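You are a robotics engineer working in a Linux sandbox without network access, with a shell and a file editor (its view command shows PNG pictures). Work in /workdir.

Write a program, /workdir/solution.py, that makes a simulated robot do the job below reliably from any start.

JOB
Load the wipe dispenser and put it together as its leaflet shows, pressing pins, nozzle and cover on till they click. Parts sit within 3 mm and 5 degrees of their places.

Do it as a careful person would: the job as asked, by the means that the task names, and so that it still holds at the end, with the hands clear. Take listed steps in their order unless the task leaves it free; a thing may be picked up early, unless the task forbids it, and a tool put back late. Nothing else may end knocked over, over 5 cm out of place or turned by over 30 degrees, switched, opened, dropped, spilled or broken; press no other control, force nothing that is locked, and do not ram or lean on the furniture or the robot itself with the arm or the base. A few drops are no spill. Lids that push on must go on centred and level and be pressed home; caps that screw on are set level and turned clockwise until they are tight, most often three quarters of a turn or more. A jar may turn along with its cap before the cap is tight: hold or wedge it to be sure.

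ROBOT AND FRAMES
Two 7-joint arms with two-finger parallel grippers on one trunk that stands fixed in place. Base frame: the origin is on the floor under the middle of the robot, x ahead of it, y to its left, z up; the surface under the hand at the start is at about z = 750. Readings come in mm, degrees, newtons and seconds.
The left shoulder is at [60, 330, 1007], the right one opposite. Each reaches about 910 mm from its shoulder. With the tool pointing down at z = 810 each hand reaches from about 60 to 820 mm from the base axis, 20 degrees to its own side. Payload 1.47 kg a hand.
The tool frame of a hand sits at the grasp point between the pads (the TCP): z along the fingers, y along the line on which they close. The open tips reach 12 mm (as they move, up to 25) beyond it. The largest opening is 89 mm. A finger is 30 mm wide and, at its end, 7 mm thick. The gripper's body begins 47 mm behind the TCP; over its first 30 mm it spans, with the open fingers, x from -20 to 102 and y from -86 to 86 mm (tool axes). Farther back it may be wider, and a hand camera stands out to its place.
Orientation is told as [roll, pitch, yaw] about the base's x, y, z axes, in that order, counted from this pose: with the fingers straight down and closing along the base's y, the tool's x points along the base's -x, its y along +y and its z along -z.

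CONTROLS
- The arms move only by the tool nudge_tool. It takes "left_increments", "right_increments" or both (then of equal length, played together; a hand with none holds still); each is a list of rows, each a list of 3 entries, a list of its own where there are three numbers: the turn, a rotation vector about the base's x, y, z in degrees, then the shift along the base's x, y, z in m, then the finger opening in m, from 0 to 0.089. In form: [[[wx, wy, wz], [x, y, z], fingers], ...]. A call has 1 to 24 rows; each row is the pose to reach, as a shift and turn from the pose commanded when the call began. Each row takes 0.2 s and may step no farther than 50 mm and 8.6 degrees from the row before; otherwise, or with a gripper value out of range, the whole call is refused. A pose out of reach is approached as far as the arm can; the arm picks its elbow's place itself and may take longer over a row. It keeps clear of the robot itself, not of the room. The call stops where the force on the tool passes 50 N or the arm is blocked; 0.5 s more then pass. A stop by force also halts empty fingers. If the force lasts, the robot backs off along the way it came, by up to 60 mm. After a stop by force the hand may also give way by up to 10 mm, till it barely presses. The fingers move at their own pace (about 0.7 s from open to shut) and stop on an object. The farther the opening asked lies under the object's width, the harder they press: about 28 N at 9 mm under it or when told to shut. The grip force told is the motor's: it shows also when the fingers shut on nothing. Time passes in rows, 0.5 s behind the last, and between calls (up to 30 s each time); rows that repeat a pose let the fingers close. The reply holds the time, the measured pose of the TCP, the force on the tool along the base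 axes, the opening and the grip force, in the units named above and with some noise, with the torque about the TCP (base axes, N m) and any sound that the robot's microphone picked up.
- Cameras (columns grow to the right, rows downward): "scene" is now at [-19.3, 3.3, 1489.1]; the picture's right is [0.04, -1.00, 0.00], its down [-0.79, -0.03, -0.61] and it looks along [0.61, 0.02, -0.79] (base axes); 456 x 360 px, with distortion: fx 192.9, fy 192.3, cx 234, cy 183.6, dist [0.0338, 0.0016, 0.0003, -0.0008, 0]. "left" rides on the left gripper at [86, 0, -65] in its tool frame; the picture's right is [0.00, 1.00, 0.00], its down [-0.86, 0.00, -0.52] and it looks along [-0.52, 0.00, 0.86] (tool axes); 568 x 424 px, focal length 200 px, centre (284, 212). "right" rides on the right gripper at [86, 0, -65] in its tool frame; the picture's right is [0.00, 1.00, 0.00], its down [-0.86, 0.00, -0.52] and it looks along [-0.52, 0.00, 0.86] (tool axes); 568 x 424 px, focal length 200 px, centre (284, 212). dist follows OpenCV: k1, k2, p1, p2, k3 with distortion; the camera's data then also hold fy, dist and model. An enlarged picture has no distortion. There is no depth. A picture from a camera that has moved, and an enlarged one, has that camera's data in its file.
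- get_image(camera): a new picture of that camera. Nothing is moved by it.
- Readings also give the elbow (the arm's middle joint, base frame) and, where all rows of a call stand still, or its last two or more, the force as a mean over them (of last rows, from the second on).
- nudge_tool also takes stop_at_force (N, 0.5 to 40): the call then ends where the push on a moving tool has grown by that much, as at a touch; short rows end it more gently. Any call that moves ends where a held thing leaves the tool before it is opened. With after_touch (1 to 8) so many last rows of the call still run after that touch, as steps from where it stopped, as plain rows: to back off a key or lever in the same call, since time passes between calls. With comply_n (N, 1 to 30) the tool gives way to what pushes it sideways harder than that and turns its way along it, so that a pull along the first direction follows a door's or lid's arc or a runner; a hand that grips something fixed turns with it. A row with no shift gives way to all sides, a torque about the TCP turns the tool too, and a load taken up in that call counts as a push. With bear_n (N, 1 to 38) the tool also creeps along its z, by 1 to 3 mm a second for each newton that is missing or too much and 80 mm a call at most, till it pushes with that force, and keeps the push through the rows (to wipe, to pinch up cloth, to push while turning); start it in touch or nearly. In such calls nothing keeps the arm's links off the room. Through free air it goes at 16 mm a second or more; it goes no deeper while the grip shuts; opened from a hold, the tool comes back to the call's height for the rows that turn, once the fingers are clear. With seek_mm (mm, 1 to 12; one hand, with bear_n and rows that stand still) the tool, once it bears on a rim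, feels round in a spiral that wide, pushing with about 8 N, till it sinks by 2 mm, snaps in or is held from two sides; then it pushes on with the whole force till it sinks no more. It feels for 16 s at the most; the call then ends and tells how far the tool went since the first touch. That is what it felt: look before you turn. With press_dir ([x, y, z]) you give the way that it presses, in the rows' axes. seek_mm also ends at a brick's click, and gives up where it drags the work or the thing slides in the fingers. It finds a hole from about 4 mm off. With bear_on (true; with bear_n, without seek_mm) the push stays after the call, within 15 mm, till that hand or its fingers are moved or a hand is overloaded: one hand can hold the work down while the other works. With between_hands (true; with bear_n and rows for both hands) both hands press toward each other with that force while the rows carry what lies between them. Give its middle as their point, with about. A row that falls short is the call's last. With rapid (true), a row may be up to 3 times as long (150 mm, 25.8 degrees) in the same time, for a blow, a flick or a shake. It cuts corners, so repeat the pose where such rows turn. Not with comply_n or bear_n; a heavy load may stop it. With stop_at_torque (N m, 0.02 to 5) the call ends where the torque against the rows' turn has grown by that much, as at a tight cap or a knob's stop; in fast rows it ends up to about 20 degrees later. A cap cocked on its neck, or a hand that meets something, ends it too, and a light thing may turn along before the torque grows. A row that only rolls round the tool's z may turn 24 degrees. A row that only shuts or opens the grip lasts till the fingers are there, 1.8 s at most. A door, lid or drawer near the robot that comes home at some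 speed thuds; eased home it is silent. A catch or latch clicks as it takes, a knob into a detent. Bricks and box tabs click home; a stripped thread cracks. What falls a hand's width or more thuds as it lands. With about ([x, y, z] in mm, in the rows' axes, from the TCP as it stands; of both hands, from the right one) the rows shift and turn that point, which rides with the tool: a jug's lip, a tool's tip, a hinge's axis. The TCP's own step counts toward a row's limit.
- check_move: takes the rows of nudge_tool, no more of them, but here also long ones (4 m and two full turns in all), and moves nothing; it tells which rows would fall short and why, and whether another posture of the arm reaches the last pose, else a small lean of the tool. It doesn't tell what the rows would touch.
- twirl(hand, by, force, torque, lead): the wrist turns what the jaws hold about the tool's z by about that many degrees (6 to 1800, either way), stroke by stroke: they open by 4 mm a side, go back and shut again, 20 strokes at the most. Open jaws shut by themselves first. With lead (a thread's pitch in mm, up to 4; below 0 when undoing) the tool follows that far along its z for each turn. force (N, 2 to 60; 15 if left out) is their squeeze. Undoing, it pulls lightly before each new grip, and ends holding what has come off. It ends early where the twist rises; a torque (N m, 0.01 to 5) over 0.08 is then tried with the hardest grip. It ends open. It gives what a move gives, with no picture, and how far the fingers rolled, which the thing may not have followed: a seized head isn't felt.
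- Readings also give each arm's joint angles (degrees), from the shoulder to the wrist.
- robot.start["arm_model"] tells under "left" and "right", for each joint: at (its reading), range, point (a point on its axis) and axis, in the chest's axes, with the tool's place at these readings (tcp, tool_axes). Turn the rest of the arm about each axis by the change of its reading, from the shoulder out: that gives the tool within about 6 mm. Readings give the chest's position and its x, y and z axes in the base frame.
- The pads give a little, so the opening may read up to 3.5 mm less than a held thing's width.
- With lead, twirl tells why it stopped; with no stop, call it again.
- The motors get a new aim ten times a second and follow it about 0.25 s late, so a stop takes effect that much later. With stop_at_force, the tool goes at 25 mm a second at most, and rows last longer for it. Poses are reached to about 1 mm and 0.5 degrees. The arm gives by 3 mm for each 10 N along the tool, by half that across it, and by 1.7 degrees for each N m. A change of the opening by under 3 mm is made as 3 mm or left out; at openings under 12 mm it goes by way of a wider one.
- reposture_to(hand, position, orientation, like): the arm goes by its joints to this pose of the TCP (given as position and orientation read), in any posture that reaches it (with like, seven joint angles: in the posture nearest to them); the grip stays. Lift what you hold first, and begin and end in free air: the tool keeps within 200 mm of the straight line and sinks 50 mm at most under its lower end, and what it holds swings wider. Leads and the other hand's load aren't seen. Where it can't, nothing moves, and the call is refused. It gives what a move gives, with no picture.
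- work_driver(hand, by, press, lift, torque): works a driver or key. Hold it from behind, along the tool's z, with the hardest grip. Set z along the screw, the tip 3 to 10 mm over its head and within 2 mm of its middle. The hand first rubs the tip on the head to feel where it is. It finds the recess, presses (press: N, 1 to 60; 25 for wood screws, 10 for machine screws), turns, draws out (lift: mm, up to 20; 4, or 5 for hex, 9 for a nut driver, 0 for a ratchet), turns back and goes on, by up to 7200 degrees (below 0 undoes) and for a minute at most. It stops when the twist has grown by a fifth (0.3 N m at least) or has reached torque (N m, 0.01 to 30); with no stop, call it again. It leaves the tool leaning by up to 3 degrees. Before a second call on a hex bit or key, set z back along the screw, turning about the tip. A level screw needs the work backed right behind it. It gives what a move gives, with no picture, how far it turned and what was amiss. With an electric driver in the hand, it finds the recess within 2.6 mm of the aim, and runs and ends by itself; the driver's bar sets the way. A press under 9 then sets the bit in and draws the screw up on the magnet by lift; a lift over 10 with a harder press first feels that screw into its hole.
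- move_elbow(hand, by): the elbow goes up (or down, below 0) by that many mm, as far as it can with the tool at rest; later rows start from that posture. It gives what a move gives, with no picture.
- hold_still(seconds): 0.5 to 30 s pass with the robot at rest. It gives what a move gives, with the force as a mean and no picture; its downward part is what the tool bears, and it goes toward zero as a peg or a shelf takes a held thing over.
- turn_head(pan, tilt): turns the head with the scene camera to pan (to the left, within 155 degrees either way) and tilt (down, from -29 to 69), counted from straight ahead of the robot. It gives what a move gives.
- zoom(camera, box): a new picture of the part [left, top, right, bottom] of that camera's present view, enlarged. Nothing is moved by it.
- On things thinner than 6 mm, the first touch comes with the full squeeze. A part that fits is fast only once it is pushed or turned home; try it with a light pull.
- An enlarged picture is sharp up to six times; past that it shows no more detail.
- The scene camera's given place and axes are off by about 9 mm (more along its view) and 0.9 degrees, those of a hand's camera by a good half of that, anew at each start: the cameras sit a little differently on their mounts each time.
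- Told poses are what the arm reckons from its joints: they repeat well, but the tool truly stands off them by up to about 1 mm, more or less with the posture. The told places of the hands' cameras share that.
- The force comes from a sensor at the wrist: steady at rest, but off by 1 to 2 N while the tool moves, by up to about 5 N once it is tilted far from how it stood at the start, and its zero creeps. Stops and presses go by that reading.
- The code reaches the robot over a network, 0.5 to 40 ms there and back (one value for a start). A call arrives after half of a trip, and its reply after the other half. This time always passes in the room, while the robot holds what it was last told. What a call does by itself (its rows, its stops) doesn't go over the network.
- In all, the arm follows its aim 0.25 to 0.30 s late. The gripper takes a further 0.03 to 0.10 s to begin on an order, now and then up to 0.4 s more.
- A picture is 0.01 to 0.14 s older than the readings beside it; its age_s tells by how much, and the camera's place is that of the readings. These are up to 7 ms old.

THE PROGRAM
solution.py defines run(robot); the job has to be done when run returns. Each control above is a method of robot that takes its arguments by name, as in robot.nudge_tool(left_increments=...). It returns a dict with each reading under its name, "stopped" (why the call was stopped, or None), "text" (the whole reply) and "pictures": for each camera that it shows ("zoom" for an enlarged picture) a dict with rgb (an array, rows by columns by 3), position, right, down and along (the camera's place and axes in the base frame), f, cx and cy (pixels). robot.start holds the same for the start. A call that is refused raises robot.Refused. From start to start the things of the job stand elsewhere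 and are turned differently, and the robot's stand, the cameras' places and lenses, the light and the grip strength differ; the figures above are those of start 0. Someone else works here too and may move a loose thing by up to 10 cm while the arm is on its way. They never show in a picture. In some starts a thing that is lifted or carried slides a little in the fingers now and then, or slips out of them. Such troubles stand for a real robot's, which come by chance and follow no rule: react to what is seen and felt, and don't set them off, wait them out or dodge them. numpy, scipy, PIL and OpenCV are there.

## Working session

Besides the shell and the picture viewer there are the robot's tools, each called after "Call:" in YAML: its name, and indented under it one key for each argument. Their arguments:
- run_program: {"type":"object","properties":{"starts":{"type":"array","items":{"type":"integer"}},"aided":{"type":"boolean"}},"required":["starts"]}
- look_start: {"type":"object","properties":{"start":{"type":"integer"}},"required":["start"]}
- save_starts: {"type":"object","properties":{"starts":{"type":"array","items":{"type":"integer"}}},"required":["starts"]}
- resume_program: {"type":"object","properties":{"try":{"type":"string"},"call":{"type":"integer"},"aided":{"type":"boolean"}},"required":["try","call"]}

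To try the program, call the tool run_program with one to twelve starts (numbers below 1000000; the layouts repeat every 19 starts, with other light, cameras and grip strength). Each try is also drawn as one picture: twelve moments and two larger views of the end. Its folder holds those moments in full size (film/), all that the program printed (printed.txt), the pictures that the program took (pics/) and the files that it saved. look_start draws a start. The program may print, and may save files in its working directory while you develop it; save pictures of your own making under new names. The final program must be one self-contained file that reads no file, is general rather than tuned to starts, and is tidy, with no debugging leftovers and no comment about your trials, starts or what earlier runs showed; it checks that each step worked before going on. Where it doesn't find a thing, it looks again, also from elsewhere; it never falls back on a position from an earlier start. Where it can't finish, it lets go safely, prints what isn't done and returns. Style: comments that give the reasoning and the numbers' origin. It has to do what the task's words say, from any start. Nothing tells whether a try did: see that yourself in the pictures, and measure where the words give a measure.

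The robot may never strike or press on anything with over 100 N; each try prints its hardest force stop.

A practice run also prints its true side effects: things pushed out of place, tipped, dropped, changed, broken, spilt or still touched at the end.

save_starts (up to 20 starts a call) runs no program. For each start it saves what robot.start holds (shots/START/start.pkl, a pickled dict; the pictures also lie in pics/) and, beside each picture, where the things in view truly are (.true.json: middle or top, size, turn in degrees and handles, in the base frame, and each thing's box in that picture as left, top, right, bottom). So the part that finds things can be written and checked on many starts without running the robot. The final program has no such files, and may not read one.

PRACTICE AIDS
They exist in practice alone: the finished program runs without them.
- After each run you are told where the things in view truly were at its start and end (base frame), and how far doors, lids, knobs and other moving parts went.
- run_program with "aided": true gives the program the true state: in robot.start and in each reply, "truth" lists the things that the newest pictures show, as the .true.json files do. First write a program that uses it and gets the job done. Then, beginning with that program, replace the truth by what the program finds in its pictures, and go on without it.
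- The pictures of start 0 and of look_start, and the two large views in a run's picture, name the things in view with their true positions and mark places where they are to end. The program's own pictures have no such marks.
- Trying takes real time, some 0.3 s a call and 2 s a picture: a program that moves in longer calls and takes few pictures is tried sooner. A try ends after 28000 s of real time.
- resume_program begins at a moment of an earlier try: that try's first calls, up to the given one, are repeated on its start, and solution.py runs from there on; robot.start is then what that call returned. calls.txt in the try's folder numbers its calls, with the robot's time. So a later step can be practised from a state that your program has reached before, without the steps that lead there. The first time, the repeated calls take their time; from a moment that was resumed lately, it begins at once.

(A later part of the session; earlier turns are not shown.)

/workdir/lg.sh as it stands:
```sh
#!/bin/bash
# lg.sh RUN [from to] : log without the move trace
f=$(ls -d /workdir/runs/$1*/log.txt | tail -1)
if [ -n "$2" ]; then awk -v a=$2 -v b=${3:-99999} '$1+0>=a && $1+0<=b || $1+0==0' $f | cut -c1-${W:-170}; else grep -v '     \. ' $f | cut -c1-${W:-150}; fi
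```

View /workdir/runs/019_start7/film.png

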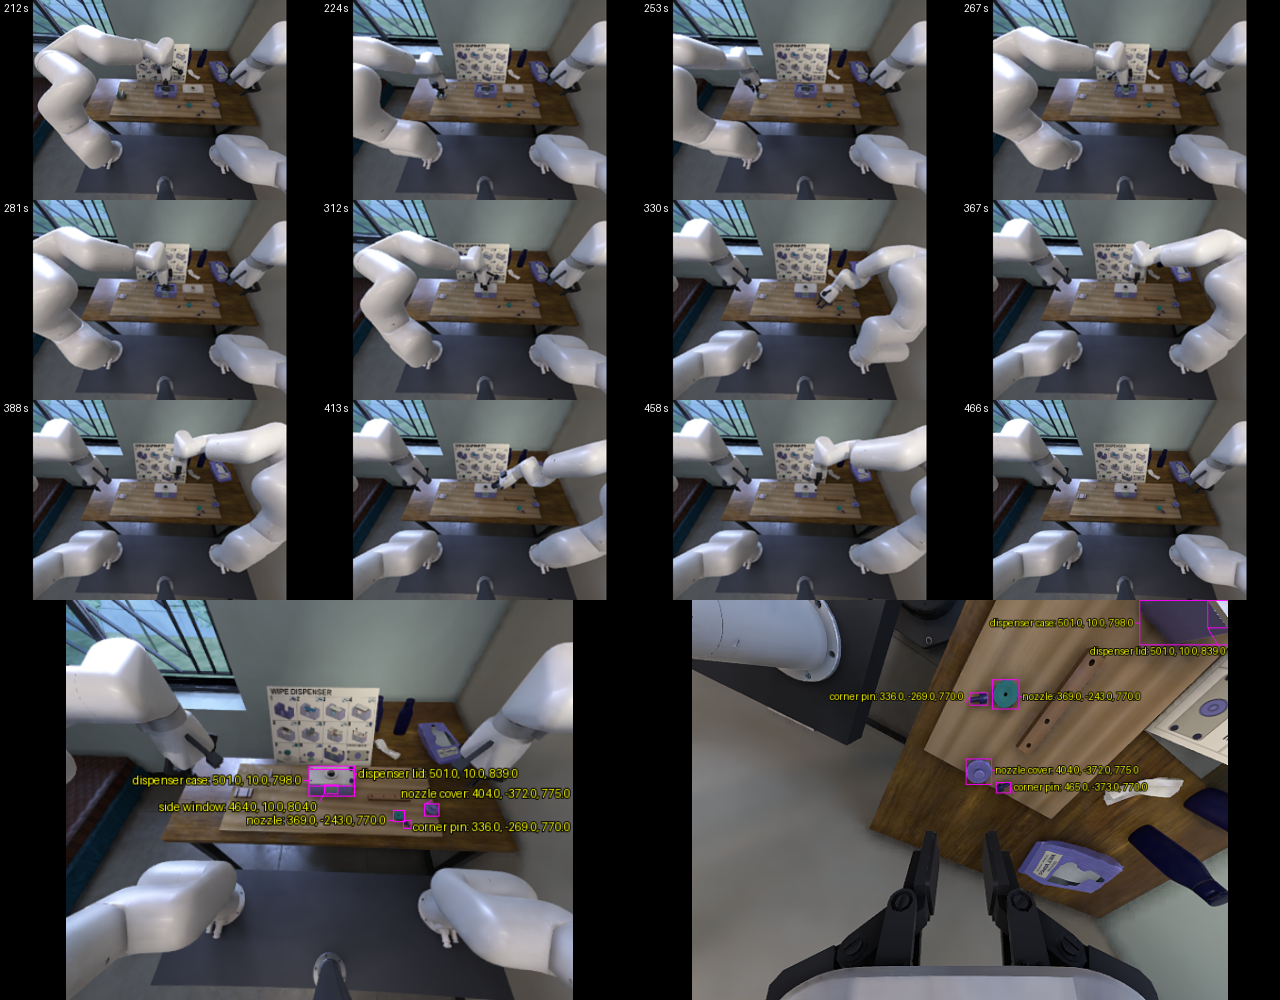

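```bash
cd /workdir && grep -i -n "heard\|click\|sound" runs/019_start7/log.txt | cut -c1-260; W=200 ./lg.sh 019 229 258 | cut -c1-210; head -c 1500 runs/019_start7/calls.txt | tail -c 600; ls runs/019_start7
```

```text
101: 278      . r 3  [528.5 -62.6 875.2 | -0.4 1.1 -179.9] F [-3.18 -1.96 25.03] w 0.0 21.9 q [27, 18, 3, 110, -1, 51, 31]  heard: snap
177: 327      . r 3  [472.1 -66.3 875.3 | -0.1 0.4 179.8] F [-1.03 -1.91 10.79] w 0.0 22.5 q [31, 10, 2, 121, -1, 49, 33]  heard: snap
 229 check [-0.0 0.0 66.1 | 0.1 -0.1 -0.0] 0.96 seat [-0.0 -0.0 66.0 | 0.0 0.0 0.0]
 229 STATE 7
 229 pick corner pin right [388.2 -105.4 789.5 | 0.0 53.0 -48.4] 16 32 True
 230      . l 0 reposture [351.0 349.3 1039.6 | 0.1 0.1 60.2] F [ 0.   0.1 -0.2] w 55.9 0.1 q [-2, -37, -1, 138, -1, 80, -123] 
 231      . l 3  [349.9 350.5 1039.4 | 0.1 0.1 60.3] F [ 0.18 -0.11 -0.26] w 55.9 0.1 q [-2, -37, -2, 138, -1, 80, -123] 
 232      . r 0 reposture [441.5 -165.4 859.8 | -0.1 52.9 -48.4] F [ 0.  -0.6  0.2] w 88.8 0.0 q [0, 24, 3, 113, 38, 84, -147] 
 233      . r 3  [440.4 -165.5 849.8 | 0.0 52.9 -48.4] F [ 0.21 -0.64 -0.05] w 32.4 0.1 q [0, 24, 3, 114, 38, 83, -148] 
 234 far [364.2 -79.0 769.6 | 178.5 90.0 129.6] 1.0
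 235      . r 4  [401.6 -122.4 805.8 | -0.0 52.9 -48.9] F [ 0.08 -0.5  -0.31] w 32.4 0.1 q [3, 25, 6, 122, 43, 73, -150] 
 236 near [364.1 -79.0 769.5 | 179.8 89.9 130.9] 0.82
 237      . r 3  [398.0 -118.2 801.4 | -0.0 52.9 -48.9] F [-0.12 -0.55  0.01] w 32.4 0.1 q [4, 25, 6, 123, 43, 72, -150] 
 238      . r 7 {'stop_at_force': 4.0} [387.8 -105.3 789.1 | -0.1 53.0 -49.0] F [-0.1 -0.6  0.4] w 32.4 0.1 q [5, 26, 7, 125, 45, 69, -151] 
 239      . r 4  [387.9 -105.2 789.3 | -0.0 53.0 -48.9] F [ 0.31 -0.54  0.65] w 16.1 28.2 q [5, 26, 7, 125, 45, 69, -151] 
 239 gripped 16.1 28.2 [-0.6  -0.36 -0.02]
 240      . r 6  [386.9 -105.4 829.2 | -0.1 53.0 -48.9] F [ 0.07 -0.68  0.14] w 16.1 27.7 q [4, 20, 8, 125, 44, 73, -147] 
 241      . r 4  [387.5 -105.7 900.2 | -0.0 53.0 -48.9] F [-0.12 -0.65  0.45] w 16.1 27.9 q [3, 11, 8, 124, 43, 81, -141] 
 242      . r 0 reposture [522.9 -54.5 909.6 | -0.1 -36.7 121.7] F [-0.2 -0.8 -0.3] w 16.1 28.2 q [17, 23, 0, 101, 38, 71, 58] 
 243      . r 3  [522.8 -54.5 909.6 | -0.1 -36.7 121.7] F [-0.02 -0.7   0.  ] w 16.1 27.8 q [17, 23, 0, 101, 38, 71, 58] 
 244 in hand [-1.0 0.3 0.5 | -0.3 1.9 0.2] shift [-0.42 -0.38 -0.48] 0.98
 245 track [500.2 11.4 761.6 | 0.3 0.3 -89.8] 1.0
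 246      . r 4  [540.2 -82.2 884.0 | -0.8 -39.0 122.3] F [ 0.14 -0.69 -0.05] w 16.1 27.6 q [13, 27, 0, 99, 39, 72, 52] 
 247 in hand [-0.3 -0.1 0.1 | -0.1 0.4 0.1] shift [-0.08  0.03 -0.02] 1.0
 248 track [500.2 10.2 761.7 | 0.3 0.2 -89.7] 0.99
 249      . r 3  [540.3 -82.9 878.1 | -1.2 -39.4 122.5] F [ 0.13 -0.62 -0.08] w 16.1 27.6 q [13, 28, 0, 99, 40, 72, 52] 
 249 aligned [ 0.21 -0.07  0.33]
 250      . r 5 {'stop_at_force': 3.0} [540.4 -82.7 870.0 | -1.2 -39.4 122.5] F [ 0.2 -0.4  0.6] w 16.1 27.2 q [13, 28, 0, 100, 40, 71, 51] stopped in row 5 (right hand): the force on the tool changed
 250 lowered corner pin True [-0.2   0.19 11.57] [ 0.2 -0.4  0.6]
 251      . r 4  [540.4 -82.7 870.0 | -1.2 -39.4 122.5] F [ 0.04 -0.61  0.16] w 23.7 0.1 q [13, 28, 0, 100, 40, 71, 51] 
 252      . r 7  [540.2 -83.2 940.0 | -1.2 -39.4 122.5] F [-0.02 -0.58  0.18] w 23.7 0.1 q [13, 23, 0, 96, 38, 78, 56] 
 253 track [500.7 11.0 761.4 | 0.3 0.3 -89.7] 1.0
 254 check [75.2 29.1 74.0 | -0.1 -1.8 -148.3] 1.0 seat [75.0 29.0 62.0 | 0.0 0.0 -148.4]
 255      . r 0 reposture [529.7 -63.7 903.2 | 0.1 -0.0 -179.8] F [ 0.3 -0.4  0.1] w 23.7 0.1 q [27, 17, 3, 106, -1, 57, 30] 
 256      . r 3  [529.3 -64.8 902.4 | 0.1 0.1 -179.9] F [-0.06 -0.47 -0.1 ] w 0.0 23.1 q [27, 17, 3, 107, -1, 57, 30] 
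 257      . r 3  [529.9 -64.6 893.4 | 0.1 0.1 -179.9] F [-0.09 -0.38 -0.09] w 0.0 22.7 q [27, 17, 3, 107, -1, 55, 30] 
 258      . r 11 {'stop_at_force': 3.0} [530.1 -64.2 887.9 | 0.1 0.1 -179.9] F [ 0.  -0.6  0.2] w 0.0 22.8 q [27, 18, 3, 108, -1, 55, 30] stopped in row 5 (right hand): the force on the tool changed b
 258 touch over home 13.11
 258 press 13.11 [ 0.09 -0.22  0.29] [0.56 0.24] 
 61.4 s zoom
48 61.8 s zoom
49 62.9 s zoom
50 64.6 s zoom
51 66.7 s zoom
52 68.6 s reposture_to
53 69.7 s nudge_tool
54 71.4 s reposture_to
55 72.5 s nudge_tool
56 72.5 s zoom
57 72.8 s zoom
58 75.7 s reposture_to
59 77.1 s nudge_tool
60 77.1 s zoom
61 78.6 s nudge_tool
62 78.6 s zoom
63 79.8 s nudge_tool
64 81.8 s nudge_tool
65 83.3 s nudge_tool
66 85.1 s nudge_tool
67 86.5 s nudge_tool
68 88.4 s reposture_to
69 90.3 s nudge_tool
70 90.3 s zoom
71 90.4 s zoom
72 91.8 s nudge_tool
73 93.0 s nudge_tool
74 97.9 s nudge_tool
75 100.9 s nudge_tool
76 102.4 s nudge_tool
77 104.4 s nudge_tool
78 104calls.txt
film
film.png
log.txt
pics
printed.txt
shots.pkl
solution.py
state06.pkl
state07.pkl
state08.pkl
state09.pkl
```

```bash
cd /workdir && OMP_NUM_THREADS=1 python3 vw.py 019 c230:345 5 0.6
```

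```text
(no output)
```

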